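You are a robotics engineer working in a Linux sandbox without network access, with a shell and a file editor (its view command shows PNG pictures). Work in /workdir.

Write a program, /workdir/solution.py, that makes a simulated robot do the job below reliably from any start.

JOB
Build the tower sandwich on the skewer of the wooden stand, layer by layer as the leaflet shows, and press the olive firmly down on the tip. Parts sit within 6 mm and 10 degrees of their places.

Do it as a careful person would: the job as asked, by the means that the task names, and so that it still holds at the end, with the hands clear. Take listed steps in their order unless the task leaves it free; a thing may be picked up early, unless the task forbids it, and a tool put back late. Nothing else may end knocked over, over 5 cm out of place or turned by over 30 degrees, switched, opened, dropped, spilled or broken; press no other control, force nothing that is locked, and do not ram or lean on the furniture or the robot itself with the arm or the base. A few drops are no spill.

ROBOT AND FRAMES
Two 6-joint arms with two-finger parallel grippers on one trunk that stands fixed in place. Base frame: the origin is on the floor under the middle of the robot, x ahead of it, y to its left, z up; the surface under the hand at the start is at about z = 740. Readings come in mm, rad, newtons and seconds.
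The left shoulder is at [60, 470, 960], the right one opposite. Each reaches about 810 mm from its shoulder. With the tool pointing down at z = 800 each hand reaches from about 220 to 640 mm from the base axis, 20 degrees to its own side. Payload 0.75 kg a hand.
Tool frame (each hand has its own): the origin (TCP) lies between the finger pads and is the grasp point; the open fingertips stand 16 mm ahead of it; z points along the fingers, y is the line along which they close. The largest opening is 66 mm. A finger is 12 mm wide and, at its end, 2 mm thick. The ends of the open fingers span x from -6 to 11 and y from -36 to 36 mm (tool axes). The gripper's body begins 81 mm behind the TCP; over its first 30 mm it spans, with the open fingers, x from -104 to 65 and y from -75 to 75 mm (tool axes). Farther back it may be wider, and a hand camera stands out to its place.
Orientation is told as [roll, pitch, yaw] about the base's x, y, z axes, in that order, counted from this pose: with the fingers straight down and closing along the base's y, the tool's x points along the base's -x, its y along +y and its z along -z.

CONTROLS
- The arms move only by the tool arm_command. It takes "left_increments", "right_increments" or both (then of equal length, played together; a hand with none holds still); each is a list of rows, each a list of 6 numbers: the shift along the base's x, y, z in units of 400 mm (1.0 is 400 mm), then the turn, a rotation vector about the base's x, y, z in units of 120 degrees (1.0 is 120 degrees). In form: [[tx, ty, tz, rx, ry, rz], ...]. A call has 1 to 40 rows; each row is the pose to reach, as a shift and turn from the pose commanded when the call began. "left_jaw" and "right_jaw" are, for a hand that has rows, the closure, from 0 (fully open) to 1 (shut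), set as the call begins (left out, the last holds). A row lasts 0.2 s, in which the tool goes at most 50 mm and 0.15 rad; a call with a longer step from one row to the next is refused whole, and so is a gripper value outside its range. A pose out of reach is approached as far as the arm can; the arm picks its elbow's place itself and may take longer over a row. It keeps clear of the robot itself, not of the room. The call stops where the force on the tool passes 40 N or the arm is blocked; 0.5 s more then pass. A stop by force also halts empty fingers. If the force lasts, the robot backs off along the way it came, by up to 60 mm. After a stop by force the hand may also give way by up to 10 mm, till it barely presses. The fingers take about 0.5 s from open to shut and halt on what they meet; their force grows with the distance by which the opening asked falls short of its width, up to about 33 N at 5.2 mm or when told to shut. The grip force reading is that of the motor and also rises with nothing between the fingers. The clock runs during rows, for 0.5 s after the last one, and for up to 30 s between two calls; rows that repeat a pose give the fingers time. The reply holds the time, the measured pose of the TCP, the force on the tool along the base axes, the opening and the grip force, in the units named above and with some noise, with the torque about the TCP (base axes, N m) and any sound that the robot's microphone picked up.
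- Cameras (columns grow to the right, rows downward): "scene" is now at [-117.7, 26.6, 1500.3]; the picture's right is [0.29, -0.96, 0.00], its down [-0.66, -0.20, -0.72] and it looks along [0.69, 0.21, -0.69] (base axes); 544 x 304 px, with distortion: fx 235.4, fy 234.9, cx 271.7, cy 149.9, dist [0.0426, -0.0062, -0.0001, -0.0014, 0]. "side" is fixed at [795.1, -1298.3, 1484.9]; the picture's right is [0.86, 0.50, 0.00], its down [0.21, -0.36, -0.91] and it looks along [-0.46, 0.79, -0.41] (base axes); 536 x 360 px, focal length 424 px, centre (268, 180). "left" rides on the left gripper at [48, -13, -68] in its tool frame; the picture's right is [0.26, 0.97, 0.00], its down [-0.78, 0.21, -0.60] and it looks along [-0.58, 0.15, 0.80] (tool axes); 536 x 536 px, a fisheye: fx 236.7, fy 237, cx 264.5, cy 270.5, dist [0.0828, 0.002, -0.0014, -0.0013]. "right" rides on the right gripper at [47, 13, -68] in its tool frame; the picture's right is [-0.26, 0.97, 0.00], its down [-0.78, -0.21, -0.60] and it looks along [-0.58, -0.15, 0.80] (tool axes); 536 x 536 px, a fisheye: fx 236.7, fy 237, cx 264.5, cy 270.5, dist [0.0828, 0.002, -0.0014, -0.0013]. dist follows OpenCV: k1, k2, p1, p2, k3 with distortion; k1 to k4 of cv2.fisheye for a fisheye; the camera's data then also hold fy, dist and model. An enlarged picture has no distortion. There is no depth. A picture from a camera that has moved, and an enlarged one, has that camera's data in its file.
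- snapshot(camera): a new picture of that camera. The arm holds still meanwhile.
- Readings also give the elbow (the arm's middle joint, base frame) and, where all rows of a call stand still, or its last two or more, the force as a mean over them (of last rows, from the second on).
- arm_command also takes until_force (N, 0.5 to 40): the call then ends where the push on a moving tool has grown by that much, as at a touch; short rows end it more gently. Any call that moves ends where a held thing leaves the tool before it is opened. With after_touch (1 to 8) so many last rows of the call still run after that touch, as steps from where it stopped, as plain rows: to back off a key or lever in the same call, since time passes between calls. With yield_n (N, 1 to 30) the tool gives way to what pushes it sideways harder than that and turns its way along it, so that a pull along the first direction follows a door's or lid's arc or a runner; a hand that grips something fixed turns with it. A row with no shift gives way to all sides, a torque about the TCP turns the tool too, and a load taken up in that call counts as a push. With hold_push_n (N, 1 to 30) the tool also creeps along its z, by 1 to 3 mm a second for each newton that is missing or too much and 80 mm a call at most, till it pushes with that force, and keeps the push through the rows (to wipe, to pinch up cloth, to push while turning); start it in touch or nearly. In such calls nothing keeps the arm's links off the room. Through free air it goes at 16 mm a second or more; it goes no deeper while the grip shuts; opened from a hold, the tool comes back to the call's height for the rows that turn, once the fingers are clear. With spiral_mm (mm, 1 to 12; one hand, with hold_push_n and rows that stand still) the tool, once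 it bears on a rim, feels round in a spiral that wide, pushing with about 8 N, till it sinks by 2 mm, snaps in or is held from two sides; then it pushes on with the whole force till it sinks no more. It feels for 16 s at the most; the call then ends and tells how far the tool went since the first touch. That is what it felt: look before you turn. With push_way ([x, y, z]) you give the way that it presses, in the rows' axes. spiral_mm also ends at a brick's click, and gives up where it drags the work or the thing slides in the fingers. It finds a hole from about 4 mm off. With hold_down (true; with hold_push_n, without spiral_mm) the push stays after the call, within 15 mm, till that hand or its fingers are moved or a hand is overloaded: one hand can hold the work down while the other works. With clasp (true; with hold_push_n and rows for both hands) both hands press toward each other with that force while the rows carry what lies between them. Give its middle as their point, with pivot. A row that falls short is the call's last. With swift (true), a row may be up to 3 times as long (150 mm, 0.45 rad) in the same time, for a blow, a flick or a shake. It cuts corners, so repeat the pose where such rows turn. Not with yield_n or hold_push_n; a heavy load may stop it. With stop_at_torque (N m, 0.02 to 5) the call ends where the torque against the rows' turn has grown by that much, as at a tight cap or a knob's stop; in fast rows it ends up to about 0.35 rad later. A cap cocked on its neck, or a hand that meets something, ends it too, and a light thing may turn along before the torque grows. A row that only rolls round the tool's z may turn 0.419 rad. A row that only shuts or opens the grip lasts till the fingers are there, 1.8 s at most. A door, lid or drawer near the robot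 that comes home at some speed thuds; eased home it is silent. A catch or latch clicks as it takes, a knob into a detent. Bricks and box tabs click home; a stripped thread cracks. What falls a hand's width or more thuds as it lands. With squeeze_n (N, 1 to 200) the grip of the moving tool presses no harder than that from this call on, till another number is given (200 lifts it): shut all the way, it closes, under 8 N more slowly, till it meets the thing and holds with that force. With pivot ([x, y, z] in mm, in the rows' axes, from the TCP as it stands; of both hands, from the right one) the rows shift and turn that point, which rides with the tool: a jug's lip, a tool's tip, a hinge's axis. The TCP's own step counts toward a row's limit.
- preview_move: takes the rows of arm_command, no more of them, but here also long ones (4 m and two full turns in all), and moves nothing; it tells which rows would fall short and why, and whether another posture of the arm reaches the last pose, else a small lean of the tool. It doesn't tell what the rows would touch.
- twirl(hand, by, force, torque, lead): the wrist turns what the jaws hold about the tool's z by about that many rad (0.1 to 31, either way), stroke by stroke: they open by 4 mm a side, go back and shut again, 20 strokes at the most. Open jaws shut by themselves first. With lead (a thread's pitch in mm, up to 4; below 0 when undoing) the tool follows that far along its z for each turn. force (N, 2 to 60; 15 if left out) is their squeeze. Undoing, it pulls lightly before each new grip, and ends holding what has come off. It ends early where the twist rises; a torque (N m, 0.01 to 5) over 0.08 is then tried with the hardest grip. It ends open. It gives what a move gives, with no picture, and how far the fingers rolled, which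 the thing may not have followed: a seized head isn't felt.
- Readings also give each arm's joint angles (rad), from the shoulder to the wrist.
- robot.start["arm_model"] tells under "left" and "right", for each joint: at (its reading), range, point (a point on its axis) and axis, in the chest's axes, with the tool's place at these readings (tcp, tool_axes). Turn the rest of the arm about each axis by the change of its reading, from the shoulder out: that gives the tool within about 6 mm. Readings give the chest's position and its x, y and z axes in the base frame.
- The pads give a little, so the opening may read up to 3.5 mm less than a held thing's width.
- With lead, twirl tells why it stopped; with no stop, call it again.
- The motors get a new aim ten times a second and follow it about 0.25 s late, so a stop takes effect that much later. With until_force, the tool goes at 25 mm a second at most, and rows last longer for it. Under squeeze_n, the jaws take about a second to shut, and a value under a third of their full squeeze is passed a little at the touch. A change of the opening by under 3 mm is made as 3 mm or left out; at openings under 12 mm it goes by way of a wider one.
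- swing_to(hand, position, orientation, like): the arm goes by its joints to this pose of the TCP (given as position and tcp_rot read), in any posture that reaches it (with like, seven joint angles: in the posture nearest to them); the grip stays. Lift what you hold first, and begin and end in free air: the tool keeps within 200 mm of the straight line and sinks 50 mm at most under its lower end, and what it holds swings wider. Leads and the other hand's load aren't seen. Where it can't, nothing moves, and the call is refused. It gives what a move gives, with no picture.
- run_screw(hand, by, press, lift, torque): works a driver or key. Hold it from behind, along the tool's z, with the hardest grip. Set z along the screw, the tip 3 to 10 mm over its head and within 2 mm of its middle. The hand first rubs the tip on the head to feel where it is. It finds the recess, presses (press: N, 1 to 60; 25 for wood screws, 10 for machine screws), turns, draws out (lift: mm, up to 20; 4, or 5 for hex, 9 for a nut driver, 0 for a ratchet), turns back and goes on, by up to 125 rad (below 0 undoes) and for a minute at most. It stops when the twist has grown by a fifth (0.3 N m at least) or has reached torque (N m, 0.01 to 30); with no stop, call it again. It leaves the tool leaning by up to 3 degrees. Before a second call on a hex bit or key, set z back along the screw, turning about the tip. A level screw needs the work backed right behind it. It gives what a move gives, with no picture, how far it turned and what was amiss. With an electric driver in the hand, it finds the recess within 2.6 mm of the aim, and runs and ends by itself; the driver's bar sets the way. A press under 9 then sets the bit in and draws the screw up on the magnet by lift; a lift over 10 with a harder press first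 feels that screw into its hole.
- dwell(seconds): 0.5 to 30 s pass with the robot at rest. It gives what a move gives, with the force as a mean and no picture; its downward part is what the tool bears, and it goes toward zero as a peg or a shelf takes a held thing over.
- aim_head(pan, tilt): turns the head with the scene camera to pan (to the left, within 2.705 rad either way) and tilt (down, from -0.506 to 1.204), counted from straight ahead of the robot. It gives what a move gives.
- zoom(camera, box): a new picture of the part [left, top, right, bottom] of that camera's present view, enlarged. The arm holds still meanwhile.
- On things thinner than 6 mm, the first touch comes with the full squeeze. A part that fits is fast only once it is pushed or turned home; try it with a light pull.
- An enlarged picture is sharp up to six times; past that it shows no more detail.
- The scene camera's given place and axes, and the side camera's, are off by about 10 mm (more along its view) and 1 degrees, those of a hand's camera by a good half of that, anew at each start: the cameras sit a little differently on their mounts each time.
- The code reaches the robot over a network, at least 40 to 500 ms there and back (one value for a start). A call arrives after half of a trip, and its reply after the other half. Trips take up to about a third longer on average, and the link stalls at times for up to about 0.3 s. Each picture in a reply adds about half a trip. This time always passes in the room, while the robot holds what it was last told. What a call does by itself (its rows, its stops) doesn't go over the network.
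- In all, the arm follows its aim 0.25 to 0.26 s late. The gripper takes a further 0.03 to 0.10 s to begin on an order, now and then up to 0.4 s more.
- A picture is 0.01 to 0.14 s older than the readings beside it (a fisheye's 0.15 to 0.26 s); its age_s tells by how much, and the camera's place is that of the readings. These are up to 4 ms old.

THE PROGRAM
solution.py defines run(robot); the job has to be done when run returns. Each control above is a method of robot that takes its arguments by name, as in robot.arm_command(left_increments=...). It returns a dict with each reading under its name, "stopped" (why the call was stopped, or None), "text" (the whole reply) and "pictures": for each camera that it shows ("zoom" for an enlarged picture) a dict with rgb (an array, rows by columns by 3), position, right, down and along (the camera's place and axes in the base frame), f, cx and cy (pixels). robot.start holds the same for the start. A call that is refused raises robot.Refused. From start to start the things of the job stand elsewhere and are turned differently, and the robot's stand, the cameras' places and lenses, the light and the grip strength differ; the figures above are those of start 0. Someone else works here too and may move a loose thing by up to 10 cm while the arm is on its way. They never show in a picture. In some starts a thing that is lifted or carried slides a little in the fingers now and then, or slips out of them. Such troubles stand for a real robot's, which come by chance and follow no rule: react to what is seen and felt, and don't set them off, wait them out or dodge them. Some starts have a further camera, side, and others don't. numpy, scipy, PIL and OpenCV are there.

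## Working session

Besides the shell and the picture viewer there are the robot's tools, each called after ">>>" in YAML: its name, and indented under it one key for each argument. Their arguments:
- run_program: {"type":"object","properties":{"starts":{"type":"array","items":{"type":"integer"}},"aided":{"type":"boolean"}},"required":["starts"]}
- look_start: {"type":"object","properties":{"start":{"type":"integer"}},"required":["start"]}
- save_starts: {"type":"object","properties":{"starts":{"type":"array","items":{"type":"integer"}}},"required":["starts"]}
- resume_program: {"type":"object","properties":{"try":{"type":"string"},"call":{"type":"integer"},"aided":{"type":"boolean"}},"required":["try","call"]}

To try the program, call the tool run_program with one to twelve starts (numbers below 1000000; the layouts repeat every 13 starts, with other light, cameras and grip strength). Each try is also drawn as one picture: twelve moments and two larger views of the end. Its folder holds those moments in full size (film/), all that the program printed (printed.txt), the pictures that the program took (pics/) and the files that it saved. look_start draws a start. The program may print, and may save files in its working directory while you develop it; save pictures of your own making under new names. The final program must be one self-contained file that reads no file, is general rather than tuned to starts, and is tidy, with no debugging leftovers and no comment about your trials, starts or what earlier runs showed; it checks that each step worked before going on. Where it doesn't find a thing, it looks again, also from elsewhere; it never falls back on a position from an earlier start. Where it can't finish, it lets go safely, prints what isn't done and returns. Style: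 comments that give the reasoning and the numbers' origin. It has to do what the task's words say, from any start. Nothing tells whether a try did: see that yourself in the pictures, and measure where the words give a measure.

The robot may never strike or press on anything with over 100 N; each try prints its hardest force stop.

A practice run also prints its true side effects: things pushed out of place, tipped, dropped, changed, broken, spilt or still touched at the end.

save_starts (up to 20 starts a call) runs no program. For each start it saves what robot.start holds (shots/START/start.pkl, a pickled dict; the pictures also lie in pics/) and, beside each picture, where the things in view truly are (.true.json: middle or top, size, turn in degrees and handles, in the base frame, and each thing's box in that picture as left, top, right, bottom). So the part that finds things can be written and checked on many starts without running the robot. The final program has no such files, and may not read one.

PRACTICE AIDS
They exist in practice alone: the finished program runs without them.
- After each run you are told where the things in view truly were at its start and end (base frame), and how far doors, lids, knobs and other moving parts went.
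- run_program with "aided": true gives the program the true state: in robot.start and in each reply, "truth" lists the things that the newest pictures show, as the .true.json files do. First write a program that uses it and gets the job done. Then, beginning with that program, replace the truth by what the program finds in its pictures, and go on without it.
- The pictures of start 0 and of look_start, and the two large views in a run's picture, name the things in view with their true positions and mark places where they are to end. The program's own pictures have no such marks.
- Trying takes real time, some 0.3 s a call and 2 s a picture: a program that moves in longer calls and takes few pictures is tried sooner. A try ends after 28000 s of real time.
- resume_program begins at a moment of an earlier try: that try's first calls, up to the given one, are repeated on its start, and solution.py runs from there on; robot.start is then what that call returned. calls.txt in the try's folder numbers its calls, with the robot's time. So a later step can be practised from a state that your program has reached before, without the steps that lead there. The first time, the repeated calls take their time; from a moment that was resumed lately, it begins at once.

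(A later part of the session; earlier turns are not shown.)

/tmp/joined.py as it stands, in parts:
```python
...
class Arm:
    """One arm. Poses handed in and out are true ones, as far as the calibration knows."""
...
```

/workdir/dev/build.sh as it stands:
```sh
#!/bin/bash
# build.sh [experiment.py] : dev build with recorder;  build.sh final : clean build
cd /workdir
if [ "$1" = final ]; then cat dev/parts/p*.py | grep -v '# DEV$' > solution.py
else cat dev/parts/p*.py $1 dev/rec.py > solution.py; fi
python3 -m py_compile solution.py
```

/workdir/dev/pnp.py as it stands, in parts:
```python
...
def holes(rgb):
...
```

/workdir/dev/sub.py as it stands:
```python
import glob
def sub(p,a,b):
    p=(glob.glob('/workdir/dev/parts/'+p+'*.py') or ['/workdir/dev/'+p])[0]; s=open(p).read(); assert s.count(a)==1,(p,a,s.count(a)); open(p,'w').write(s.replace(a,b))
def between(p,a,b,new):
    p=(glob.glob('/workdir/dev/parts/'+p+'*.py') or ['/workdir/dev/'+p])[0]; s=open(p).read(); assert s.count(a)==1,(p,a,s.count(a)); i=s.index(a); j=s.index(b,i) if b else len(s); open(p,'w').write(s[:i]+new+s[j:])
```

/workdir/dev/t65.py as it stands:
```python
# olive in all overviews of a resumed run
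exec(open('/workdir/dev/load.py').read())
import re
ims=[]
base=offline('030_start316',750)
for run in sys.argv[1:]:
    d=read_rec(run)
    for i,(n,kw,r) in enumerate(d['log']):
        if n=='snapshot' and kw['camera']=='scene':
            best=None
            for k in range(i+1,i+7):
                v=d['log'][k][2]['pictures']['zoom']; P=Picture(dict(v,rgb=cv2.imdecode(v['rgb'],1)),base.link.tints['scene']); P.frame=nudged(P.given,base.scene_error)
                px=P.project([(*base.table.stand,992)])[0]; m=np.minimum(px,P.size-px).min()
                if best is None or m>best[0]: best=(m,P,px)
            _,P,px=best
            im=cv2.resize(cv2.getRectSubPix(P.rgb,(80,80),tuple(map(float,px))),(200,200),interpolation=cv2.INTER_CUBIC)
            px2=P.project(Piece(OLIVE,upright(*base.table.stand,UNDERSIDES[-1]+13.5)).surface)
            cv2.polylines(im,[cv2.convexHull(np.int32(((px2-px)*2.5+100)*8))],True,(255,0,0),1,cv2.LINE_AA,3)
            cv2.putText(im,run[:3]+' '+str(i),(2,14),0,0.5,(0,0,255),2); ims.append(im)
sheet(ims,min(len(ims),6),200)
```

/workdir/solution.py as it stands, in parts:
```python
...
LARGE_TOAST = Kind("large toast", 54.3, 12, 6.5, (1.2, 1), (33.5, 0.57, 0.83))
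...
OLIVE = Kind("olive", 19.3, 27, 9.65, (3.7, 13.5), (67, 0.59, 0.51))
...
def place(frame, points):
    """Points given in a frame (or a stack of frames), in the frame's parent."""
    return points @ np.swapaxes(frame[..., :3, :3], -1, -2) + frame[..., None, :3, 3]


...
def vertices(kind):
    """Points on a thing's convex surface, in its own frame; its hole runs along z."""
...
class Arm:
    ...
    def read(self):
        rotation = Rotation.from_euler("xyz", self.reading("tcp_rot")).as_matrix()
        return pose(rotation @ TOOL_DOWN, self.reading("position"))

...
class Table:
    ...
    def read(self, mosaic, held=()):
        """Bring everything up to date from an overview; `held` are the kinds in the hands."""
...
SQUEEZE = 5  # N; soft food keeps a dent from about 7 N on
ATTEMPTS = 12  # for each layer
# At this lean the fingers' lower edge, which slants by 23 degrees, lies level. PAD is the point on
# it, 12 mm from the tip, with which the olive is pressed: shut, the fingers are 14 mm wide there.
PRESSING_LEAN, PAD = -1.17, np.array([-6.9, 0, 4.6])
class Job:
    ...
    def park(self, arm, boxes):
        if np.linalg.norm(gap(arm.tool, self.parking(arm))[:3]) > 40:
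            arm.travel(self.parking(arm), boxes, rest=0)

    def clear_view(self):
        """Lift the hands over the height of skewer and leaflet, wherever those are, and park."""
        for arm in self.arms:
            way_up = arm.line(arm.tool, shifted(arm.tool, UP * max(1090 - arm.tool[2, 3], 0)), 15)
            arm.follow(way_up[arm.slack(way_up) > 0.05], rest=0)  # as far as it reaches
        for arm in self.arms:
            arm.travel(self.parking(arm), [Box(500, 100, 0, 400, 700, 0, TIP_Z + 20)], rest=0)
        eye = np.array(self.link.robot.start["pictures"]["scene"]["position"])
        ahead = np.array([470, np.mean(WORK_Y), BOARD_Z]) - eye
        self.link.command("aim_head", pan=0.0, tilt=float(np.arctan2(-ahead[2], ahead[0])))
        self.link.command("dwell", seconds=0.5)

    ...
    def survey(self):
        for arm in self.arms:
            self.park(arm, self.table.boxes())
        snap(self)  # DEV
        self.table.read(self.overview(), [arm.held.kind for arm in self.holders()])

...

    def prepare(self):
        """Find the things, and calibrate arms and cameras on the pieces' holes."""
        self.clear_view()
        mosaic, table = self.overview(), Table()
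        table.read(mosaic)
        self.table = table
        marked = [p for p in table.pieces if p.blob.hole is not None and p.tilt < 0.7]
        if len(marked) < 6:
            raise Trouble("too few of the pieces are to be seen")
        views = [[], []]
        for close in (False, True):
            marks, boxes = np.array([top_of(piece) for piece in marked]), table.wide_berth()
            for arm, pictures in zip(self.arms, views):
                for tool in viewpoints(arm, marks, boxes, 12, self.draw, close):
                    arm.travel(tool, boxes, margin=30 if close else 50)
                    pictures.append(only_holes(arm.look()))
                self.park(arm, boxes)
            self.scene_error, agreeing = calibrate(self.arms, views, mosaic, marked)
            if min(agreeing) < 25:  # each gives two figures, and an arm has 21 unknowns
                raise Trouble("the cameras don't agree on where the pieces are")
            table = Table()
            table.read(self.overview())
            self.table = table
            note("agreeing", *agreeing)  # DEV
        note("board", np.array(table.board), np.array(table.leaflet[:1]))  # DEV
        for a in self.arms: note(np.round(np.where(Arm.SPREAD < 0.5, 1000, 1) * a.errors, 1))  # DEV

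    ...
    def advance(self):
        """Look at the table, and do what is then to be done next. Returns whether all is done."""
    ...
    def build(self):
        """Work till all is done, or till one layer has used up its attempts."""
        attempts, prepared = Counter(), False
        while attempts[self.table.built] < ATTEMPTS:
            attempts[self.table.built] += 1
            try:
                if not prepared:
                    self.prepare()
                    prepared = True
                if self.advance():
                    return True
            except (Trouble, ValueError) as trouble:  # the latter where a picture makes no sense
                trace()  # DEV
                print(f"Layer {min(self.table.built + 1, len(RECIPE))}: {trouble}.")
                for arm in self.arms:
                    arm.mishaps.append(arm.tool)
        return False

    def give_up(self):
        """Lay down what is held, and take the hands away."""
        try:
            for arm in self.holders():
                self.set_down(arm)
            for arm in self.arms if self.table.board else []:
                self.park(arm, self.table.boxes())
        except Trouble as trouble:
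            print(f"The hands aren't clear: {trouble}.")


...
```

>>> resume_program:
  try: "030_start316"
  call: 782

```text
start 316: the program ran to its end; ended at 1467 s after 118 calls; force stops 0; side effects: none; picture: runs/035_start316/film.png
truly, at the start (base frame, mm): wooden skewer stand middle [438.0, 41.0, 874.0], turned -91.0 degrees; large toast square middle [677.0, 368.0, 746.0], turned -16.0 degrees; chicken patty middle [568.0, 125.0, 758.0], turned -171.0 degrees; cheddar square middle [291.0, -118.0, 756.0], turned -23.0 degrees; tomato round middle [608.0, -321.0, 754.0], turned 58.0 degrees; large toast square middle [546.0, 339.0, 758.0], turned -113.0 degrees; omelette square middle [468.0, 204.0, 757.0], turned 125.0 degrees; sausage round middle [474.0, -231.0, 757.0], turned -141.0 degrees; tomato round middle [543.0, -211.0, 756.0], turned -92.0 degrees; medium toast square middle [358.0, 284.0, 758.0], turned 104.0 degrees; cheddar square middle [508.0, -113.0, 756.0], turned 87.0 degrees; sausage round middle [430.0, -363.0, 757.0], turned 164.0 degrees; cucumber round middle [357.0, -358.0, 756.0], turned -108.0 degrees; medium toast square middle [345.0, 414.0, 758.0], turned -12.0 degrees; cucumber round middle [383.0, -280.0, 756.0], turned -64.0 degrees; small toast square middle [297.0, 94.0, 758.0], turned -158.0 degrees
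truly, at the end (base frame, mm): wooden skewer stand middle [438.0, 42.0, 874.0], turned -91.0 degrees; large toast square middle [439.0, 43.0, 821.0], turned -2.0 degrees; chicken patty middle [438.0, 44.0, 791.0], turned -111.0 degrees; cheddar square middle [437.0, 42.0, 802.0], turned -91.0 degrees; tomato round middle [439.0, 42.0, 811.0], turned 83.0 degrees; large toast square middle [439.0, 42.0, 778.0], turned 179.0 degrees; omelette square middle [438.0, 43.0, 833.0], turned 88.0 degrees; sausage round middle [438.0, 40.0, 883.0], turned -80.0 degrees; tomato round middle [439.0, 41.0, 853.0], turned -169.0 degrees; medium toast square middle [438.0, 42.0, 863.0], turned 179.0 degrees; cheddar square middle [437.0, 42.0, 874.0], turned 180.0 degrees; sausage round middle [438.0, 40.0, 843.0], turned -138.0 degrees; cucumber round middle [437.0, 42.0, 893.0], turned 165.0 degrees; medium toast square middle [439.0, 41.0, 904.0], turned 179.0 degrees; cucumber round middle [439.0, 42.0, 914.0], turned -15.0 degrees; small toast square middle [438.0, 42.0, 953.0], turned -91.0 degrees
Layer 19: the olive hasn't snapped home.
True
real 233 s {'snapshot': 4, 'zoom': 26, 'arm_command': 193} cpu 11 MB 425
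```

```bash
cd /workdir; cat runs/035_start316/log.txt; python3 dev/t65.py 035_start316
```

```text
 789   grown? 0.97 0.1 [67.67  0.62  0.51]
 789 table 19 [439.38  49.15] 89.7 0 []
 789 PRESS left 85 -0.08
 793   press [0.69 0.18 4.02] [11.2, -6.3, -1.2]
 794   press [0.44 1.   2.04] [5.7, -3.4, -1.0]
 795   press [-0.49  1.88 -0.99] [4.5, -2.5, 0.0]
 796   press [-0.77  2.24 -1.69] [4.8, -2.9, 1.4]
 797   press [-1.15  2.43 -3.28] [0.5, -0.2, 2.8]
 798   press [-1.27  2.51 -3.56] [4.3, -2.9, 5.0]
 799   press [-1.62  2.89 -3.73] [8.3, -5.0, 9.9]
 800   press [-1.62  2.47 -4.01] [-1.7, 1.0, 9.6]
 801   press [-1.79  2.6  -4.21] [-4.9, 1.0, 10.1]
 802   press [-1.79  2.41 -4.41] [1.7, -2.7, 14.7]
 803   press [-2.14  2.46 -4.52] [-4.9, 0.5, 15.3]
 804   press [-2.25  2.47 -4.63] [-2.9, 0.1, 17.9]
 805   press [-2.2   2.2  -4.54] [-3.5, 2.6, 21.0]
 806   press [-2.38  1.93 -4.65] [-0.8, -1.2, 24.8]
 807   press [-2.99  1.54 -4.95] [2.3, -2.5, 28.4]
 809 <run_path>.Trouble: the olive hasn't snapped home < advance:2052 press:2011
 817   grown? 0.96 0.2 [68.2   0.62  0.53]
 817 table 19 [439.56  49.26] 89.7 0 []
 817 TAKE OFF left -0.7 -180
 835   grown? 0.06 47.1 [49.79  0.06  0.93]
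 835 table 18 [439.55  49.28] 89.7 0 []
 835   set down at [339.33 100.   765.5 ] 70
 848   grown? 0.00 47.7 [48.22  0.06  0.93]
 848   found olive at (337, 99, 765) tilt 0.00
 848 table 18 [439.55  49.27] 89.7 1 []
 848 LAYER 19 olive at (337, 99, 765) tilt 0.00 left lean -0.7 cost 0.0 heading -133 
 850   locate [ 1.49 -0.18 -0.  ] [-0.  0.  1.] 0.15
 850     both [ 1.47 -0.16 -0.01] [-0. -0.  1.] 0.20
 853   at grip [-0.49  0.8  -1.3   0.28  0.01  0.04]
 856   held [-0.05  0.6 ] 0.58 swing 0.0 0.00 width 18.7 5.8
 858   tip [ 0.05 -0.1 ] 0.57 heading -180 cost 0.0
 860   held [ 0.1  -0.15] 0.63 swing 0.0 0.00 width 18.7 6.0
 864   through [0.3  0.39 2.52]
 865   held [-0.35 -0.3 ] 0.63 swing 0.0 0.00 width 18.7 5.8
 866   down [ 0.55 -0.11  0.58] [0.8, -1.2, 6.7] 18.7
 879   grown? 1.00 0.5 [68.11  0.62  0.45]
 879 table 19 [439.58  49.25] 89.7 0 []
 879 PRESS left 85 -0.08
 883   press [-0.32 -0.37  2.59] [3.7, -0.9, 1.9]
 884   press [-0.71 -0.1   0.63] [3.5, -0.9, 4.3]
 885   press [-1.14 -0.36 -1.62] [-3.1, 2.6, 5.8]
 886   press [-1.08 -0.48 -1.81] [4.1, -1.7, 9.2]
 887   press [-0.74 -0.57 -2.1 ] [-5.8, 1.9, 8.6]
 888   press [-0.85 -0.68 -2.2 ] [0.7, -1.3, 13.1]
 889   press [-1.01 -0.63 -2.42] [0.2, -3.0, 14.2]
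 890   [heard: snap]
 890   press [-1.   -0.51 -3.1 ] [-0.6, 0.4, 15.2]
 900   grown? 1.00 0.5 [68.63  0.62  0.46]
 900 table 19 [439.5   49.29] 89.7 0 []
```

```bash
cd /workdir
cat dev/parts/p2_picture.py dev/parts/p5_calib.py
```

```text
# ---------------------------------------------------------------- pictures

def tint_of(rgb):
    """A camera's colour cast: board, table and walls are all grey or white."""
    pixels = rgb.reshape(-1, 3).astype(float)
    pixels = pixels[(pixels.min(axis=1) > 80) & (pixels.max(axis=1) < 245)]
    tint = np.median(pixels / pixels.mean(axis=1, keepdims=True), axis=0)
    return tint.astype(np.float32)


class Picture:
    """A picture without colour cast, with its lens and the camera's pose."""

    def __init__(self, data, tint):
        rgb = data["rgb"].astype(np.float32)
        # Burnt-out white has lost the cast, so it must not be corrected.
        burnt = np.clip((rgb.max(axis=2, keepdims=True) - 245) / 10, 0, 1)
        burnt *= np.clip((rgb.min(axis=2, keepdims=True) - 200) / 20, 0, 1)
        self.rgb = rgb / tint * (1 - burnt) + burnt * rgb.mean(axis=2, keepdims=True)
        u, _, vt = np.linalg.svd(np.array([data["right"], data["down"], data["along"]]).T)
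        self.given = pose(u @ vt, data["position"])  # as the robot believes it
        self.frame = self.given  # as calibrated
        self.focal = np.array([data["f"], data.get("fy", data["f"])])
        self.centre = np.array([data["cx"], data["cy"]])
        self.model = data.get("model")
        self.dist = np.array(data.get("dist", []), float)
        self.size = np.array(self.rgb.shape[1::-1])

    def lens(self, local):
        """Pixels of points in the camera's own axes."""
        if self.model == "fisheye":
            radius = np.hypot(local[:, 0], local[:, 1]) + 1e-9
            theta = np.arctan2(radius, local[:, 2])
            bent = theta * np.polyval(np.r_[self.dist[::-1], 1], theta ** 2)
            flat = local[:, :2] * (bent / radius)[:, None]
        else:
            flat = local[:, :2] / np.maximum(local[:, 2:], 1e-3)
            if self.model == "radial":
                flat = cv2.projectPoints(np.c_[flat, np.ones(len(flat))], np.zeros(3),
                                         np.zeros(3), np.eye(3), self.dist)[0][:, 0]
        return flat * self.focal + self.centre

    def project(self, points):
        return self.lens((np.atleast_2d(points) - self.frame[:3, 3]) @ self.frame[:3, :3])

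    def bearings(self, pixels):
        """Unit rays of pixels in the camera's own axes."""
        flat = (np.atleast_2d(pixels) - self.centre) / self.focal
        if self.model == "fisheye":
            theta = bent = np.linalg.norm(flat, axis=1) + 1e-9
            for _ in range(12):
                theta = bent / np.polyval(np.r_[self.dist[::-1], 1], theta ** 2)
            return np.c_[flat * (np.sin(theta) / bent)[:, None], np.cos(theta)]
        if self.model == "radial":
            flat = cv2.undistortPoints(flat[:, None], np.eye(3), self.dist)[:, 0]
        return unit(np.c_[flat, np.ones(len(flat))])

    def rays(self, pixels):
        return self.bearings(pixels) @ self.frame[:3, :3].T

    def on_level(self, pixels, height):
        """Where the pixels' rays meet a level plane."""
        rays, eye = self.rays(pixels), self.frame[:3, 3]
        return eye + rays * ((height - eye[2]) / np.minimum(rays[:, 2:], -1e-6))

    def shows(self, pixels, margin=0):
        inside = np.all((pixels >= margin) & (pixels <= self.size - 1 - margin), axis=1)
        if self.model == "fisheye":  # its image circle ends about 285 px from the middle
            inside &= np.linalg.norm(pixels - self.centre, axis=1) < 280 - margin
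        return inside

    def sample(self, pixels, image=None):
        """Interpolated values at an array of pixels whose last axis is (column, row)."""
        grid = np.asarray(pixels, np.float32)
        grid = grid if grid.ndim == 3 else grid[None]
        values = cv2.remap(self.rgb if image is None else image, grid[..., 0], grid[..., 1],
                           cv2.INTER_LINEAR, borderMode=cv2.BORDER_REPLICATE)
        return values if np.ndim(pixels) == 3 else values[0]

    @cached_property
    def smooth(self):
        return cv2.GaussianBlur(self.rgb, (0, 0), 0.8)

    @cached_property
    def tinge(self):
        """How coloured each pixel is: over 1 for food and wood, next to 0 for board, steel,
        shadows and the robot.

        Blurred reflections in the steel reach a saturation of 0.2 and the palest warm food has
        0.3. Cucumber is paler still, but nothing else on the table is green.
        """
        red, green, blue = np.moveaxis(self.smooth, 2, 0)
        top = np.maximum(red, green) + 40  # damps the grain of dark parts
        return np.maximum((red - np.minimum(green, blue)) / 0.235,
                          (green - (red + blue) / 2) / 0.07) / top

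    @cached_property
    def vivid(self):
        return ndimage.binary_opening(self.tinge > 1, np.ones((3, 3)))

    @cached_property
    def white(self):
        """Brightness of the board, the brightest large thing in view."""
        return np.percentile(self.rgb.mean(axis=2), 90)

    def hue_apart(self, hue):
        """By how many degrees each pixel's hue differs from this one."""
        return np.abs((cv2.cvtColor(self.smooth, cv2.COLOR_RGB2HSV)[..., 0] - hue + 180) % 360 - 180)

    def changes(self, earlier):
        """Mask of what has changed since a picture of the same view. The two most alike
        neighbours in the tower differ by a quarter in brightness or in one colour."""
        ratio = np.log((self.smooth + 20) / (earlier.smooth + 20))
        ratio -= np.median(ratio[::4, ::4], axis=(0, 1))  # the exposure isn't steady
        return np.abs(ratio).max(axis=2) > 0.12


def glare_in(mosaic):
    """Where a lamp whitens a glossy top, and so would cut a piece in two. Unlike the shaded gap
    between two pieces, such a gap in the colour is as bright as any part of the board nearby."""
    disc = cv2.getStructuringElement(cv2.MORPH_ELLIPSE, (21, 21))
    gaps = cv2.morphologyEx(np.uint8(mosaic.vivid), cv2.MORPH_CLOSE, disc) > 0
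    value = np.uint8(mosaic.smooth.max(axis=2).clip(0, 510) / 2)
    board = ndimage.maximum_filter(cv2.medianBlur(value, 41), 101)
    pale = ndimage.binary_opening((value >= board) | (mosaic.tinge > 0.6), np.ones((3, 3)))
    seeds = ndimage.binary_opening(gaps & pale & ~mosaic.vivid, np.ones((3, 3)))
    return ndimage.binary_dilation(seeds, iterations=12, mask=pale)


def stitch(wide, tiles):
    """One sharp picture of the table, from the scene camera's place but looking straight down.

    At the table one pixel is one millimetre. The tiles' exposure is matched to the wide view.
    """
    eye = wide.given[:3, 3]
    size = (WORK_Y[1] - WORK_Y[0], WORK_X[1] - WORK_X[0])
    mosaic = Picture({"rgb": np.zeros((size[1], size[0], 3)), "position": eye,
                      "right": [0, -1, 0], "down": [-1, 0, 0], "along": [0, 0, -1],
                      "f": eye[2] - BOARD_Z, "cx": WORK_Y[1] - eye[1], "cy": WORK_X[1] - eye[0]},
                     np.ones(3, np.float32))
    columns, rows = np.meshgrid(np.arange(size[0]), np.arange(size[1]))
    rays = mosaic.rays(np.c_[columns.ravel(), rows.ravel()])
    coarse = wide.lens(rays.reshape(*rows.shape, 3)[::10, ::10].reshape(-1, 3) @ wide.given[:3, :3])
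    total, weights = np.zeros_like(mosaic.rgb), np.zeros(rows.shape, np.float32)
    for tile in tiles:
        pixels = tile.lens(rays @ tile.given[:3, :3]).reshape(*rows.shape, 2)
        weight = np.clip(np.minimum(pixels, tile.size - 1 - pixels).min(axis=2) - 1, 0, 40)
        warped = tile.sample(pixels)
        shared = weight[::10, ::10].ravel() > 0
        if shared.any():
            level = wide.sample(coarse[shared]).sum(axis=1) + 1
            gain = np.median(level / (warped[::10, ::10].reshape(-1, 3)[shared].sum(axis=1) + 1))
            total += warped * (gain * weight[..., None])
            weights += weight
    mosaic.rgb = (total / np.maximum(weights, 1e-3)[..., None]).astype(np.float32)
    mosaic.vivid = mosaic.vivid | glare_in(mosaic)
    return mosaic


# ---------------------------------------------------------------- calibration

SCENE_SPREAD = np.array([12, 12, 12, 0.02, 0.02, 0.02])  # the scene camera's likely error


def top_of(piece):
    return mouth_of(piece.kind, piece.frame, piece.middle + UP)


def viewpoints(arm, marks, boxes, count, draw, close=False):
    """Clear postures, as unlike each other as may be, from which many marks can be seen.

    Before the calibration the readings may be 30 mm off, so the hand stays high and plain.
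    The `close` postures are like those in which it grips and threads.
    """
    tries = 8000
    spots = np.c_[draw(260, 680, tries), draw(-430, 600, tries), draw(790, 1080, tries)]
    heading = np.arctan2(*(spots - arm.chain.shoulder).T[1::-1])
    if close:
        tools = pose(leaning(draw(-np.pi, np.pi, tries), draw(-1, -0.4, tries)), spots)
    else:
        tools = pose(leaning(heading + draw(-1.5, 1.5, tries), draw(-0.3, 0.85, tries)), spots)
    angles = arm.angles_for(tools)
    usable = arm.slack(angles) > 0.1
    tools, angles = tools[usable], angles[usable]
    in_tool = place(np.linalg.inv(tools), marks) - arm.mount[:3, 3]
    in_view = angle_between(in_tool, arm.mount[:3, 2]) < 0.95
    # The fingers hide what lies to the sides, ahead of the line to their tips.
    in_view &= (np.abs(in_tool[..., 1]) < 0.25 * np.linalg.norm(in_tool, axis=-1)) | (
        in_tool[..., 0] > -0.4 * in_tool[..., 2])
    seen = np.sum(in_view & (np.linalg.norm(in_tool, axis=-1) < 420), axis=1)
    room = np.concatenate([arm.clearance(boxes, part) for part in np.array_split(angles, 20)])
    seen[room < (30 if close else 60)] = 0
    seen[arm.clearance(BODY, angles, table=False) < 15] = 0
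    good = np.flatnonzero(seen >= min(5, np.sort(seen)[-4 * count]))
    features = np.c_[angles[good] * [1.5, 2, 2, 1, 1.5, 0.7], tools[good, 2, 3] / 150]
    chosen = [np.argmax(seen[good])]
    while len(chosen) < count:
        apart = np.linalg.norm(features[:, None] - features[chosen], axis=2)
        chosen.append(np.argmax(apart.min(axis=1)))
    tour, here = [], arm.angles
    while chosen:
        nearest = min(chosen, key=lambda i: np.abs(angles[good[i]] - here).sum())
        chosen.remove(nearest)
        tour.append(tools[good[nearest]])
        here = angles[good[nearest]]
    return tour


def only_holes(picture):
    """The picture with its holes found. Its pixels are let go, as four dozen would fill 400 MB."""
    picture.holes = [blob for blob in find_blobs(picture, least=110) if blob.area < 16000
                     and blob.hole is not None and picture.shows(blob.hole[None], 15)[0]]
    del picture.rgb, picture.smooth, picture.tinge, picture.vivid
    return picture


def match_holes(picture, pieces, marks, search):
    """Pairs (blob, mark). With `search`, the camera's aim may be far off and is found first."""
    blobs = picture.holes
    if not blobs:
        return []
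    rays = picture.rays(np.array([blob.hole for blob in blobs]))
    wanted = unit(marks - picture.frame[:3, 3])
    alike = np.array([[blob.colour_cost(piece.kind) < 12 for piece in pieces] for blob in blobs])
    turns, gate = [np.eye(3)], 0.012
    if search:
        near = alike & (angle_between(rays[:, None], wanted) < 0.25)
        turns += [from_rotvec(np.cross(rays[i], wanted[j])) for i, j in np.argwhere(near)]
        gate = 0.08
    tables = [np.where(alike, angle_between((rays @ r.T)[:, None], wanted), 9) for r in turns]
    best = min(tables, key=lambda table: np.minimum(table.min(axis=1), gate).sum())
    return [(blobs[i], j) for i, j in enumerate(best.argmin(axis=1))
            if best[i, j] < gate and best[:, j].argmin() == i]


def calibrate(arms, views, mosaic, pieces):
    """Fit the arms' errors so that all pictures agree on where the pieces' holes are.

    `views` holds each arm's pictures. Returns the scene camera's error, and for each arm
    how many sightings agree with the result.
    """
    first_marks = np.array([top_of(piece) for piece in pieces])
    level = np.array([piece.tilt < 0.05 for piece in pieces])
    scene_rays = mosaic.bearings(np.array([piece.blob.hole for piece in pieces]))
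    spread = np.r_[Arm.SPREAD, Arm.SPREAD, SCENE_SPREAD, [20, 20, 8] * len(pieces)]
    size = len(Arm.SPREAD)

    def unpack(x):
        x = x * spread
        return (x[:2 * size].reshape(2, size), x[2 * size:2 * size + 6],
                first_marks + x[2 * size + 6:].reshape(-1, 3))

    def misses(x):
        errors, scene, marks = unpack(x)
        # A hole's middle is found to a quarter of a fisheye's pixel, or 1 mrad, and to 0.2 mm.
        groups = []
        for arm, own, (angles, given, number, mark, rays) in zip(arms, errors, sightings):
            frames = (arm.correction(angles, own) @ given @ arm.mount_error(own))[number]
            local = np.einsum("ni,nij->nj", marks[mark] - frames[:, :3, 3], frames[:, :3, :3])
            noise = np.hypot(0.001, 0.2 / np.linalg.norm(local, axis=1, keepdims=True))
            groups.append((unit(local) - rays) / noise)
        frame = nudged(mosaic.given, scene)
        groups.append((unit((marks - frame[:3, 3]) @ frame[:3, :3]) - scene_rays) / 0.0005)
        # Level pieces lie on the board or the table, whose heights are known. That binds them
        # only loosely at first, as the overview may have taken the one for the other.
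        return groups + [(marks - first_marks)[level, 2:] / (3 if search else 0.4)]

    def residuals(x, trust):
        return np.concatenate([(m * t).ravel() for m, t in zip(misses(x), trust)] + [x])

    x = np.zeros(len(spread))
    for search, scales in ((True, (60, 30, 12)), (True, (20, 8, 4)), (False, (6, 3)),
                           (False, (3, 2.5, 2.5))):
        sightings = []
        for group in views:
            rows = [(number, mark, picture.bearings(blob.hole)[0])
                    for number, picture in enumerate(group)
                    for blob, mark in match_holes(picture, pieces, unpack(x)[2], search)]
            if len(rows) < 10:
                return np.zeros(6), [0, 0]
            sightings.append((np.array([p.angles for p in group]),
                              np.array([p.given for p in group]), *map(np.array, zip(*rows))))
        for scale in scales:
            trust = [1 / (1 + np.sum(m ** 2, axis=1, keepdims=True) / scale ** 2)
                     for m in misses(x)]
            trust = [t * min(1, 4 / scale) for t in trust]
            x = least_squares(residuals, x, args=(trust,), max_nfev=3).x
        for arm, errors, group in zip(arms, unpack(x)[0], views):
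            arm.errors = errors
            for picture in group:
                arm.relocate(picture)
    global DEV; DEV = (unpack(x), misses(x), sightings)  # DEV
    return unpack(x)[1], [np.sum(np.linalg.norm(m, axis=1) < 3) for m in misses(x)[:2]]
```

```bash
cd /workdir; cat dev/parts/p3_shapes.py
```

```text
# ---------------------------------------------------------------- finding things

def is_square(kind):
    return kind.corner < kind.width / 2


def is_stout(kind):
    """Whether a thing can also lie on its side."""
    return kind.height > 0.6 * kind.width


def chamfer_of(kind):
    """Depth of the chamfer at the ends of a thing's hole."""
    return 0 if kind is CHERRY else 1.2


@cache
def vertices(kind):
    """Points on a thing's convex surface, in its own frame; its hole runs along z."""
    steps = 5 if is_square(kind) else 12
    arc = np.concatenate([np.linspace(0, np.pi / 2, steps) + i * np.pi / 2 for i in range(4)])
    middles = np.repeat([[1, 1], [-1, 1], [-1, -1], [1, -1]], steps, axis=0)
    rings = []
    # Cherry tomato and olive are ellipsoids whose ends are cut off.
    slopes = np.linspace(0, 0.9, 6) if kind in (CHERRY, OLIVE) else np.linspace(0, np.pi / 2, 3)
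    for slope in slopes:
        inset = kind.bevel[0] * (1 - np.cos(slope)) / (1 - np.cos(slopes[-1]))
        level = kind.height / 2 - kind.bevel[1] * (1 - np.sin(slope) / np.sin(slopes[-1]))
        ring = (middles * (kind.width / 2 - kind.corner)
                + np.c_[np.cos(arc), np.sin(arc)] * (kind.corner - inset))
        rings += [np.c_[ring, np.full(len(ring), side * level)] for side in (-1, 1)]
    return np.vstack(rings)


class Blob:
    """A connected patch of colour in a picture."""

    def __init__(self, picture, window, mask):
        self.picture, self.window, self.mask = picture, window, mask
        self.corner = np.array([window[1].start, window[0].start])
        self.area = mask.sum()
        self.middle = np.array(ndimage.center_of_mass(mask))[::-1] + self.corner
        self.depth = ndimage.distance_transform_edt(np.pad(mask, 1))[1:-1, 1:-1]
        inner = picture.rgb[window][self.depth > 0.3 * self.depth.max()]
        self.hsv = cv2.cvtColor(np.median(inner, axis=0)[None, None], cv2.COLOR_RGB2HSV)[0, 0]

    def colour_cost(self, kind, white=None):
        """Squared distance from a kind's colour, in units of the cameras' spread."""
        hue, saturation, brightness = kind.colour
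        cost = (((self.hsv[0] - hue + 180) % 360 - 180) / (3 + 0.1 * hue)) ** 2
        cost += ((self.hsv[1] - saturation) / 0.09) ** 2
        return cost + ((np.log(self.hsv[2] / white / brightness) / 0.2) ** 2 if white else 0)

    @cached_property
    def hole(self):
        """Pixel of the middle of the dark hole, or None. Side walls and toast's stripes are dark
        too, but only the hole is bright all round: it is a pit that could be filled with light."""
        value = self.picture.smooth[self.window].max(axis=2)
        filled, before = np.where(self.depth > 0.2 * self.depth.max() + 1, value.max(), value), None
        while not np.array_equal(filled, before):
            filled, before = np.maximum(cv2.erode(filled, np.ones((3, 3))), value), filled
        pit = 1 - (value + 1) / (filled + 1)
        if pit.max() < 0.3:
            return None
        weight = np.clip(pit / pit.max() - 0.2, 0, 0.4)
        parts = ndimage.label(weight > 0)[0]
        weight *= parts == parts.ravel()[pit.argmax()]
        return np.array(ndimage.center_of_mass(weight))[::-1] + self.corner

    @cached_property
    def rim(self):
        """Pixels of the outline, each moved to the steepest change of colour across it."""
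        contours = cv2.findContours(np.pad(self.mask, 1).astype(np.uint8), cv2.RETR_EXTERNAL,
                                    cv2.CHAIN_APPROX_NONE)[0]
        line = max(contours, key=len)[:, 0] - 1.0 + self.corner
        line = ndimage.gaussian_filter1d(line, 1.5, axis=0, mode="wrap")
        along = np.roll(line, -2, axis=0) - np.roll(line, 2, axis=0)
        pick = slice(None, None, len(line) // 150 + 1)
        line, normal = line[pick], unit(along[pick, ::-1] * [-1, 1] + 1e-9)
        reach = np.linspace(-1, 1, 21) * max(3.5, np.sqrt(self.area) / 35)
        profile = self.picture.sample(line[:, None] + normal[:, None] * reach[:, None],
                                      self.picture.smooth)
        slope = np.linalg.norm(profile[:, 2:] - profile[:, :-2], axis=2)
        weight = np.maximum(slope - 0.7 * slope.max(axis=1, keepdims=True), 0) + 1e-9
        line = line + normal * (weight @ reach[1:-1] / weight.sum(axis=1))[:, None]
        sharp = slope.max(axis=1) > 6  # the rim of a reflection is no edge
        return line[sharp & self.picture.shows(line, 5)]


def find_blobs(picture, mask=None, least=60):
    labels = ndimage.label(ndimage.binary_fill_holes(picture.vivid if mask is None else mask))[0]
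    patches = [(window, labels[window] == number + 1)
               for number, window in enumerate(ndimage.find_objects(labels))]
    return [Blob(picture, window, patch) for window, patch in patches if patch.sum() >= least]


def silhouette(picture, points):
    """Mask of what a convex body covers in a picture."""
    mask = np.zeros(picture.rgb.shape[:2], np.uint8)
    cv2.fillConvexPoly(mask, cv2.convexHull(picture.project(points).round().astype(np.int32)), 1)
    return mask > 0


def outside_hull(points, corners):
    """Signed distance of 2-D points from the convex hull of some corners."""
    hull = corners[cv2.convexHull(corners.astype(np.float32), returnPoints=False)[:, 0]]
    edges = np.roll(hull, -1, axis=0) - hull
    lengths = np.linalg.norm(edges, axis=1)
    real = lengths > 1e-3
    normals = edges[real, ::-1] * [1, -1] / lengths[real, None]
    return (points @ normals.T - np.sum(normals * hull[real], axis=1)).max(axis=1)


def mouth_of(kind, frame, eye):
    """Where the hole looks dark: at the foot of the nearer chamfer."""
    facing = np.sign((eye - frame[:3, 3]) @ frame[:3, 2])
    return frame[:3, 3] + frame[:3, 2] * facing * (kind.height / 2 - chamfer_of(kind))


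class Outline:
    """A blob's rim and hole, as rays against which a thing's pose is measured."""

    def __init__(self, blob, near, with_hole=True):
        picture = blob.picture
        self.eye = picture.frame[:3, 3]
        self.range = np.linalg.norm(near - self.eye)
        ahead = (near - self.eye) / self.range
        across = unit(np.cross(ahead, np.eye(3)[np.argmin(np.abs(ahead))]))
        self.axes = np.array([across, np.cross(ahead, across), ahead]).T
        self.points = self.flatten(picture.rays(blob.rim))
        self.hole = None if blob.hole is None else self.flatten(picture.rays(blob.hole))[0]
        # An edge is good to half a pixel, and no thing is shaped truer than to 0.3 mm.
        self.noise = np.hypot(0.5 * self.range / picture.focal[0], 0.3)
        # Neighbouring rim points err alike, so a whole rim counts as 30 measurements.
        self.weights = np.r_[np.full(len(self.points), 30 / len(self.points)), [3 * with_hole] * 2]

    def flatten(self, directions):
        local = directions @ self.axes
        return local[:, :2] * (self.range / np.maximum(local[:, 2:], 1e-3))

    def misses(self, kind, frame):
        """How far each rim point lies outside the silhouette, and the hole off its place,
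        in units of their noise."""
        rim = outside_hull(self.points, self.flatten(place(frame, vertices(kind)) - self.eye))
        if kind in (OLIVE, PLATE):  # they have no hole on top
            hole = np.zeros(2)
        elif self.hole is None:  # it should show within about 50 degrees of its axis
            hole = np.full(2, 20 * max(abs(frame[:3, 2] @ self.axes[:, 2]) - 0.65, 0))
        else:
            hole = (self.hole - self.flatten(mouth_of(kind, frame, self.eye)[None] - self.eye)[0])
            hole = hole / (0.5 + self.noise)
        return np.r_[rim / self.noise, hole]


def fit_pose(kind, prior, outlines, spread, contacts=lambda frame: np.zeros(3)):
    """The pose whose silhouettes fit best, and the misfit (0: perfect, over 1: poor).

    `spread` is how far each of the six parts of the pose may be from `prior`;
    `contacts` gives three misses of a pose against what the thing rests on.
    """
    spread = np.array(spread, float)
    weights = np.concatenate([outline.weights for outline in outlines])

    def misses(step):
        frame = nudged(prior, step)
        return np.concatenate([o.misses(kind, frame) for o in outlines] + [contacts(frame)])

    step, probe = np.zeros(6), np.array([0.05] * 3 + [0.002] * 3)
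    for scale in (12, 8, 5, 3, 2, 2, 1.5, 1.5, 1.5, 1.5):  # outliers count less and less
        miss = misses(step)
        slopes = np.array([misses(step + change) - miss for change in np.diag(probe)]).T / probe
        trust = np.r_[weights / (1 + (miss[:-3] / scale) ** 2) ** (1 if scale > 2 else 2), 1, 1, 1]
        stiffness = slopes.T @ (slopes * trust[:, None]) + np.diag(spread ** -2)
        damping = np.diag([0.02] * 3 + [20] * 3)
        step = step - np.linalg.solve(stiffness + damping,
                                      slopes.T @ (trust * miss) + step / spread ** 2)
    return nudged(prior, step), np.average(np.log1p(misses(step)[:-3] ** 2), weights=weights)


class Piece:
    """A thing of a known kind and its pose; z of the pose runs along the hole."""

    def __init__(self, kind, frame, blob=None):
        self.kind, self.frame, self.blob = kind, frame, blob

    @property
    def middle(self):
        return self.frame[:3, 3]

    @property
    def axis(self):
        return self.frame[:3, 2]

    @property
    def tilt(self):
        return np.arccos(min(abs(self.axis[2]), 1))

    @property
    def surface(self):
        return place(self.frame, vertices(self.kind))

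    def __str__(self):
        return "%s at (%.0f, %.0f, %.0f)" % (self.kind.name, *self.middle)


# A way to rest: on which box, how tilted and toward which headings, and leaning on which other box.
Attitude = namedtuple("Attitude", "handicap floor tilt headings prop")


def attitudes(kind, supports, on_level):
    """The ways a thing can rest on the supports, with its middle on a line of sight."""
    ways = []
    for floor in supports:
        spot = on_level(floor.top + kind.height / 2)
        props = [box for box in supports if box.top > floor.top + 3]
        outside = sideways([floor] + props, spot)
        if outside[0] > 8 or np.any(outside[1:] < -8):
            continue
        handicap = 0.2 * (floor.top > BOARD_Z)
        ways.append(Attitude(handicap, floor, 0, [0], None))
        if is_stout(kind):  # seen aslant, an upright olive has the outline of one that lies
            ways.append(Attitude(handicap + (0.5 if kind is OLIVE else 0.1), floor, np.pi / 2,
                                 np.arange(8) * np.pi / 8, None))
        for prop, apart in zip(props, outside[1:]):
            if apart < 0.7 * kind.width + 8:
                slope = sideways([prop], spot + np.eye(3)[:2])[:, 0] - apart
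                ways += [Attitude(handicap + 0.1, floor, tilt, [np.arctan2(slope[1], slope[0])], prop)
                         for tilt in (0.4, 0.8)]
    return ways


def contacts_of(kind, way, frame):
    """How far a pose is from standing on its floor, and from having its prop's edge in the plane
    of its underside, in units of what is allowed: 0.1 mm, 0.5 mm and 0.02 rad."""
    middle, axis = frame[:3, 3], frame[:3, 2]
    afloat = place(frame, vertices(kind))[:, 2].min() - way.floor.top
    if not way.prop:
        return np.array([afloat / 0.1, 0, 0])
    outward, along, _ = turn(2, way.headings[0]).T
    edge = middle - sideways([way.prop], middle)[0] * outward + (way.prop.top - middle[2]) * UP
    askew = axis @ along / (0.2 if way.prop.corner else 0.02)  # on a round edge it can roll
    return np.array([afloat / 0.1, ((middle - edge) @ axis - kind.height / 2) / 0.5, askew])


def unrest(kind, frame, way, supports):
    """By how many mm a pose hangs beside its floor, reaches into a support, or misses its prop."""
    surface = place(frame, vertices(kind))
    sunk = np.minimum(-sideways(supports, surface), np.array(supports)[:, 6] - surface[:, 2:]).max()
    return max(sideways([way.floor], frame[:3, 3])[0], sunk, abs(contacts_of(kind, way, frame)[1]) / 2)


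def explain(kind, outlines, supports):
    """The likeliest resting pose of a thing of this kind with these outlines, and its misfit."""
    eye, ahead = outlines[0].eye, outlines[0].axes[:, 2]

    def on_level(height):
        return eye + ahead * (height - eye[2]) / ahead[2]

    found = [(np.inf, None)]
    for way in attitudes(kind, supports, on_level):
        starts, ground = [], way.floor.top
        for heading in way.headings:
            for spin in np.arange(6) * np.pi / 12 if is_square(kind) else [0]:
                rotation = turn(2, heading) @ turn(1, way.tilt) @ turn(2, spin)
                starts.append(pose(rotation, on_level(ground - (vertices(kind) @ rotation[2]).min())))
        start = min(starts, key=lambda frame: np.abs(outlines[0].misses(kind, frame)[:-2]).mean())
        sway = 0.3 if way.prop else 0.001
        frame, misfit = fit_pose(kind, start, outlines, [30, 30, 10, sway, sway, 1],
                                 partial(contacts_of, kind, way))
        found.append((misfit + way.handicap + 0.15 * max(unrest(kind, frame, way, supports) - 2, 0), frame))
    misfit, frame = min(found, key=lambda entry: entry[0])
    return frame, misfit


def identify(blobs, wanted, white, supports):
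    """Share the wanted kinds out among the blobs by colour, size and shape."""
    worst = 45
    costs, pieces = np.full((len(blobs), len(wanted)), worst, float), {}
    for row, blob in enumerate(blobs):
        if len(blob.rim) < 15:
            continue
        outline = Outline(blob, blob.picture.on_level(blob.middle, BOARD_Z + 2)[0])
        size = np.ptp(outline.points, axis=0).max()
        for kind in dict.fromkeys(wanted):
            cost = blob.colour_cost(kind, white)
            if cost < 25 and 0.7 < size / max(kind.width, kind.height) < 1.7:
                frame, misfit = explain(kind, [outline], supports)
                pieces[row, kind] = Piece(kind, frame, blob)
                costs[row, [other == kind for other in wanted]] = min(cost + 12 * misfit, worst)
    return [pieces[row, wanted[column]] for row, column in zip(*linear_sum_assignment(costs))
            if costs[row, column] < worst]


def part_from(picture, patch, apart):
    """Cut a piece out of a patch of colour in which it has merged with what it lies on or by.
    `apart` is each pixel's distance in mm from where it is expected, below zero within."""
    labels = np.select([~patch, apart > 0, apart > -5], [cv2.GC_BGD, cv2.GC_PR_BGD, cv2.GC_PR_FGD], cv2.GC_FGD)
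    labels = cv2.grabCut(picture.smooth[::2, ::2].clip(0, 255).astype(np.uint8), np.uint8(labels[::2, ::2]),
                         None, None, None, 4, cv2.GC_INIT_WITH_MASK)[0]
    kept = np.float32((labels == cv2.GC_FGD) | (labels == cv2.GC_PR_FGD))
    return ndimage.binary_opening(cv2.resize(kept, patch.shape[::-1]) > 0.5, np.ones((7, 7)))


def outline_of(picture, piece, leeway):
    """A piece's outline in a close picture, within `leeway` mm of where it is expected."""
    scale = picture.focal[0] / np.linalg.norm(piece.middle - picture.frame[:3, 3])
    expected = silhouette(picture, piece.surface)
    apart = (ndimage.distance_transform_edt(~expected) - ndimage.distance_transform_edt(expected)) / scale

    def best_blob(mask):
        blobs = [blob for blob in find_blobs(picture, mask, expected.sum() / 4) if len(blob.rim) > 20]
        if not blobs:
            raise Trouble(f"the {piece.kind.name} isn't where it should be")
        return max(blobs, key=lambda blob: expected[blob.window][blob.mask].sum())

    # Glossy sides mirror the board, and are then pale but bright.
    pale = (picture.tinge > 0.5) & (picture.smooth.max(axis=2) > 0.6 * picture.white)
    pale = ndimage.binary_opening(pale, np.ones((7, 7)))
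    alike = picture.hue_apart(piece.kind.colour[0]) < 14 + 0.5 * piece.kind.colour[0]
    patch = ndimage.binary_fill_holes((picture.vivid | pale) & alike & (apart < leeway))
    blob = best_blob(patch)
    if np.mean(apart[blob.window][blob.mask] > leeway - 2) > 0.005:
        note("  merged")  # DEV
        blob = best_blob(part_from(picture, patch, apart))
    ray = picture.rays(blob.middle)[0]
    # From straight above one sees through the hole of a flat piece, so it needn't be dark.
    return Outline(blob, picture.frame[:3, 3] + ray * picture.focal[0] / scale, is_stout(piece.kind))
```

```bash
cd /workdir; cat > /tmp/e.py <<'EOF'
exec(open('/workdir/dev/sub.py').read())
sub('p3','''        return place(self.frame, vertices(self.kind))

    def __str__(self):
        return "%s at (%.0f, %.0f, %.0f)" % (self.kind.name, *self.middle)
''','''        return place(self.frame, vertices(self.kind))
    def __str__(self): return "%s at (%.0f, %.0f, %.0f)" % (self.kind.name, *self.middle)  # DEV
''')
sub('pa','''    def clear_view(self):
        """Lift the hands over the height of skewer and leaflet, wherever those are, and park."""
''','''    def clear_view(self, pan):
        """Lift the hands over skewer and leaflet, wherever those are, park, and face the table."""
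''')
sub('pa','''pan=0.0, tilt''','''pan=pan, tilt''')
sub('pa','''    def prepare(self):
        """Find the things, and calibrate arms and cameras on the pieces' holes."""
        self.clear_view()
''','''    def prepare(self, attempt):
        """Find the things, and calibrate arms and cameras on the pieces' holes. Each attempt
        looks with the head turned another way, and with the hands from other places."""
        self.clear_view(pan=(0.0, 0.15, -0.1)[attempt % 3])
''')
sub('pa','''                    self.prepare()
''','''                    self.prepare(attempts[0] - 1)
''')
sub('pa','''            except (Trouble, ValueError) as trouble:  # the latter where a picture makes no sense
''','''            except SETBACKS as trouble:
''')
sub('pa','''        except Trouble as trouble:
            print(f"The hands aren't clear: {trouble}.")''','''        except SETBACKS as trouble:
            print(f"The hands aren't clear: {trouble}.")''')
sub('pa','''ATTEMPTS = 12  # for each layer
''','''ATTEMPTS = 12  # for each layer
SETBACKS = (Trouble, ValueError, IndexError, cv2.error)  # the last three where a picture makes no sense
''')
EOF
python3 /tmp/e.py; cat > dev/exp_pan.py <<'EOF'


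def run(robot):
    job = Job(robot)
    for attempt in (1, 2):
        job.prepare(attempt)
        job.advance()
        print(job.table.stand, job.table.built, [str(p) for p in job.table.pieces if p.kind in (OLIVE, LARGE_TOAST)])
        job.survey()
        print(job.table.built)
        if attempt == 1: break
EOF
dev/build.sh final; awk 'length>108 {print FILENAME": "FNR": "length}' solution.py; wc solution.py; python3 -m pyflakes solution.py 2>&1 | head; grep -n "prepare\|clear_view" dev/*.py | head
```

```text
solution.py: 633: 111
solution.py: 948: 109
solution.py: 1487: 111
solution.py: 1640: 111
solution.py: 1881: 109
  2078  13139 106009 solution.py
python3.13: No module named pyflakes
dev/e12.py:29:    job=Job(robot); job.prepare(); job.survey(); T=job.table
dev/e4.py:3:    job=Job(robot); job.prepare()
dev/e5.py:3:    job=Job(robot); job.clear_view(); out={}
dev/e6.py:3:    job=Job(robot); job.prepare()
dev/e7.py:71:    job=Job(robot); job.prepare()
dev/e8.py:4:    job=Job(robot); job.clear_view(); arm=job.arms[1]
dev/e9.py:15:    job=Job(robot); job.prepare(); job.survey(); T=job.table; arm,other=job.arms
dev/exp_lying.py:29:    job = Job(robot); job.prepare(); rng = np.random.default_rng()
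dev/exp_off.py:6:    job.prepare = lambda: None
dev/exp_pan.py:6:        job.prepare(attempt)
```

```bash
cd /workdir; cat > dev/unused.py <<'EOF'
import ast,re,collections
src=open('/workdir/solution.py').read(); tree=ast.parse(src)
uses=collections.Counter()
for n in ast.walk(tree):
    if isinstance(n,ast.Name) and isinstance(n.ctx,ast.Load): uses[n.id]+=1
    if isinstance(n,ast.Attribute) and isinstance(n.ctx,ast.Load): uses['.'+n.attr]+=1
for n in tree.body:
    names=[]
    if isinstance(n,(ast.FunctionDef,ast.ClassDef)): names=[n.name]
    if isinstance(n,ast.Assign): names=[m.id for t in n.targets for m in ast.walk(t) if isinstance(m,ast.Name)]
    if isinstance(n,(ast.Import,ast.ImportFrom)): names=[a.asname or a.name for a in n.names]
    for x in names:
        if not uses[x]: print('unused',x)
    if isinstance(n,ast.ClassDef):
        for m in n.body:
            if isinstance(m,ast.FunctionDef) and not uses['.'+m.name] and not m.name.startswith('__'): print('unused method',n.name,m.name)
for n in ast.walk(tree):
    if isinstance(n,ast.Attribute) and isinstance(n.ctx,ast.Store) and not uses['.'+n.attr]: print('unused attr',n.attr,n.lineno)
    if isinstance(n,ast.FunctionDef):
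        loads={m.id for m in ast.walk(n) if isinstance(m,ast.Name) and isinstance(m.ctx,ast.Load)}
        stores={m.id for m in ast.walk(n) if isinstance(m,ast.Name) and isinstance(m.ctx,ast.Store)}|{a.arg for a in n.args.args}
        for x in stores-loads-{'_','self'}: print('unused local',n.name,x)
import builtins
defined=set(dir(builtins))|{m.id for m in ast.walk(tree) if isinstance(m,ast.Name) and isinstance(m.ctx,ast.Store)}|{m.name for m in ast.walk(tree) if isinstance(m,(ast.FunctionDef,ast.ClassDef,ast.ExceptHandler))}|{m.arg for m in ast.walk(tree) if isinstance(m,ast.arg)}|{a.asname or a.name for m in ast.walk(tree) if isinstance(m,(ast.Import,ast.ImportFrom)) for a in m.names}
print('undefined',[k for k in uses if k[0]!='.' and k not in defined])
EOF
python3 dev/unused.py; awk 'length>104 {print FNR": "$0}' solution.py; grep -n -i "start\b\|trial\|debug\|run [0-9]" solution.py | grep '#\|"""'
```

```text
unused heading_of
unused run
undefined []
606:         found.append((misfit + way.handicap + 0.15 * max(unrest(kind, frame, way, supports) - 2, 0), frame))
633:     labels = np.select([~patch, apart > 0, apart > -5], [cv2.GC_BGD, cv2.GC_PR_BGD, cv2.GC_PR_FGD], cv2.GC_FGD)
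634:     labels = cv2.grabCut(picture.smooth[::2, ::2].clip(0, 255).astype(np.uint8), np.uint8(labels[::2, ::2]),
644:     apart = (ndimage.distance_transform_edt(~expected) - ndimage.distance_transform_edt(expected)) / scale
787:         coarse, fine = self.chain.from_readings(self.reading("joint angles")), self.chain.inverse(self.read)
799:         return pose(from_rotvec([*errors[13:15], 0]), shoulder + errors[10:13]) @ pose(position=-shoulder)
947:                 shifted(tool, up * UP + aside) for up in (0, 40, 90, 160, 240, 340) for aside in asides]))
948:             return [(angles, 0)] + [(via, cost(angles, via)) for via in found[1:][self.slack(found[1:]) > 0]]
1253:             slopes[i:i + size[0], j:j + size[1]] @ np.float32([[x, -y], [y, x]]), axis=2) / sharp), 2, 0)
1487:         masks = [silhouette(picture, np.r_[ring(box.corner + 2, foot)[0], ring(box.corner + 2, box.top + 2)[0]]
1623:                                        table.loose() + [post(*table.stand, 2.5, TIP_Z)], opening_for(kind))
1640:                                      np.arange(-300, 500, 25), [BOARD_Z + kind.height / 2]), -1).reshape(-1, 3)
1825:         if piece.kind is OLIVE and abs(frame[2, 2]) < 0.5:  # on its side: the end with no hole is its top
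1881:         swung, sure = sight_swing(picture, found, squash) if swing and held.kind is not OLIVE else (found, 0)
117:    """One arm's kinematics, with sizes and ranges taken from robot.start["arm_model"].
872:            # A row's turn is told from the call's start, and must stay below half a circle.
```

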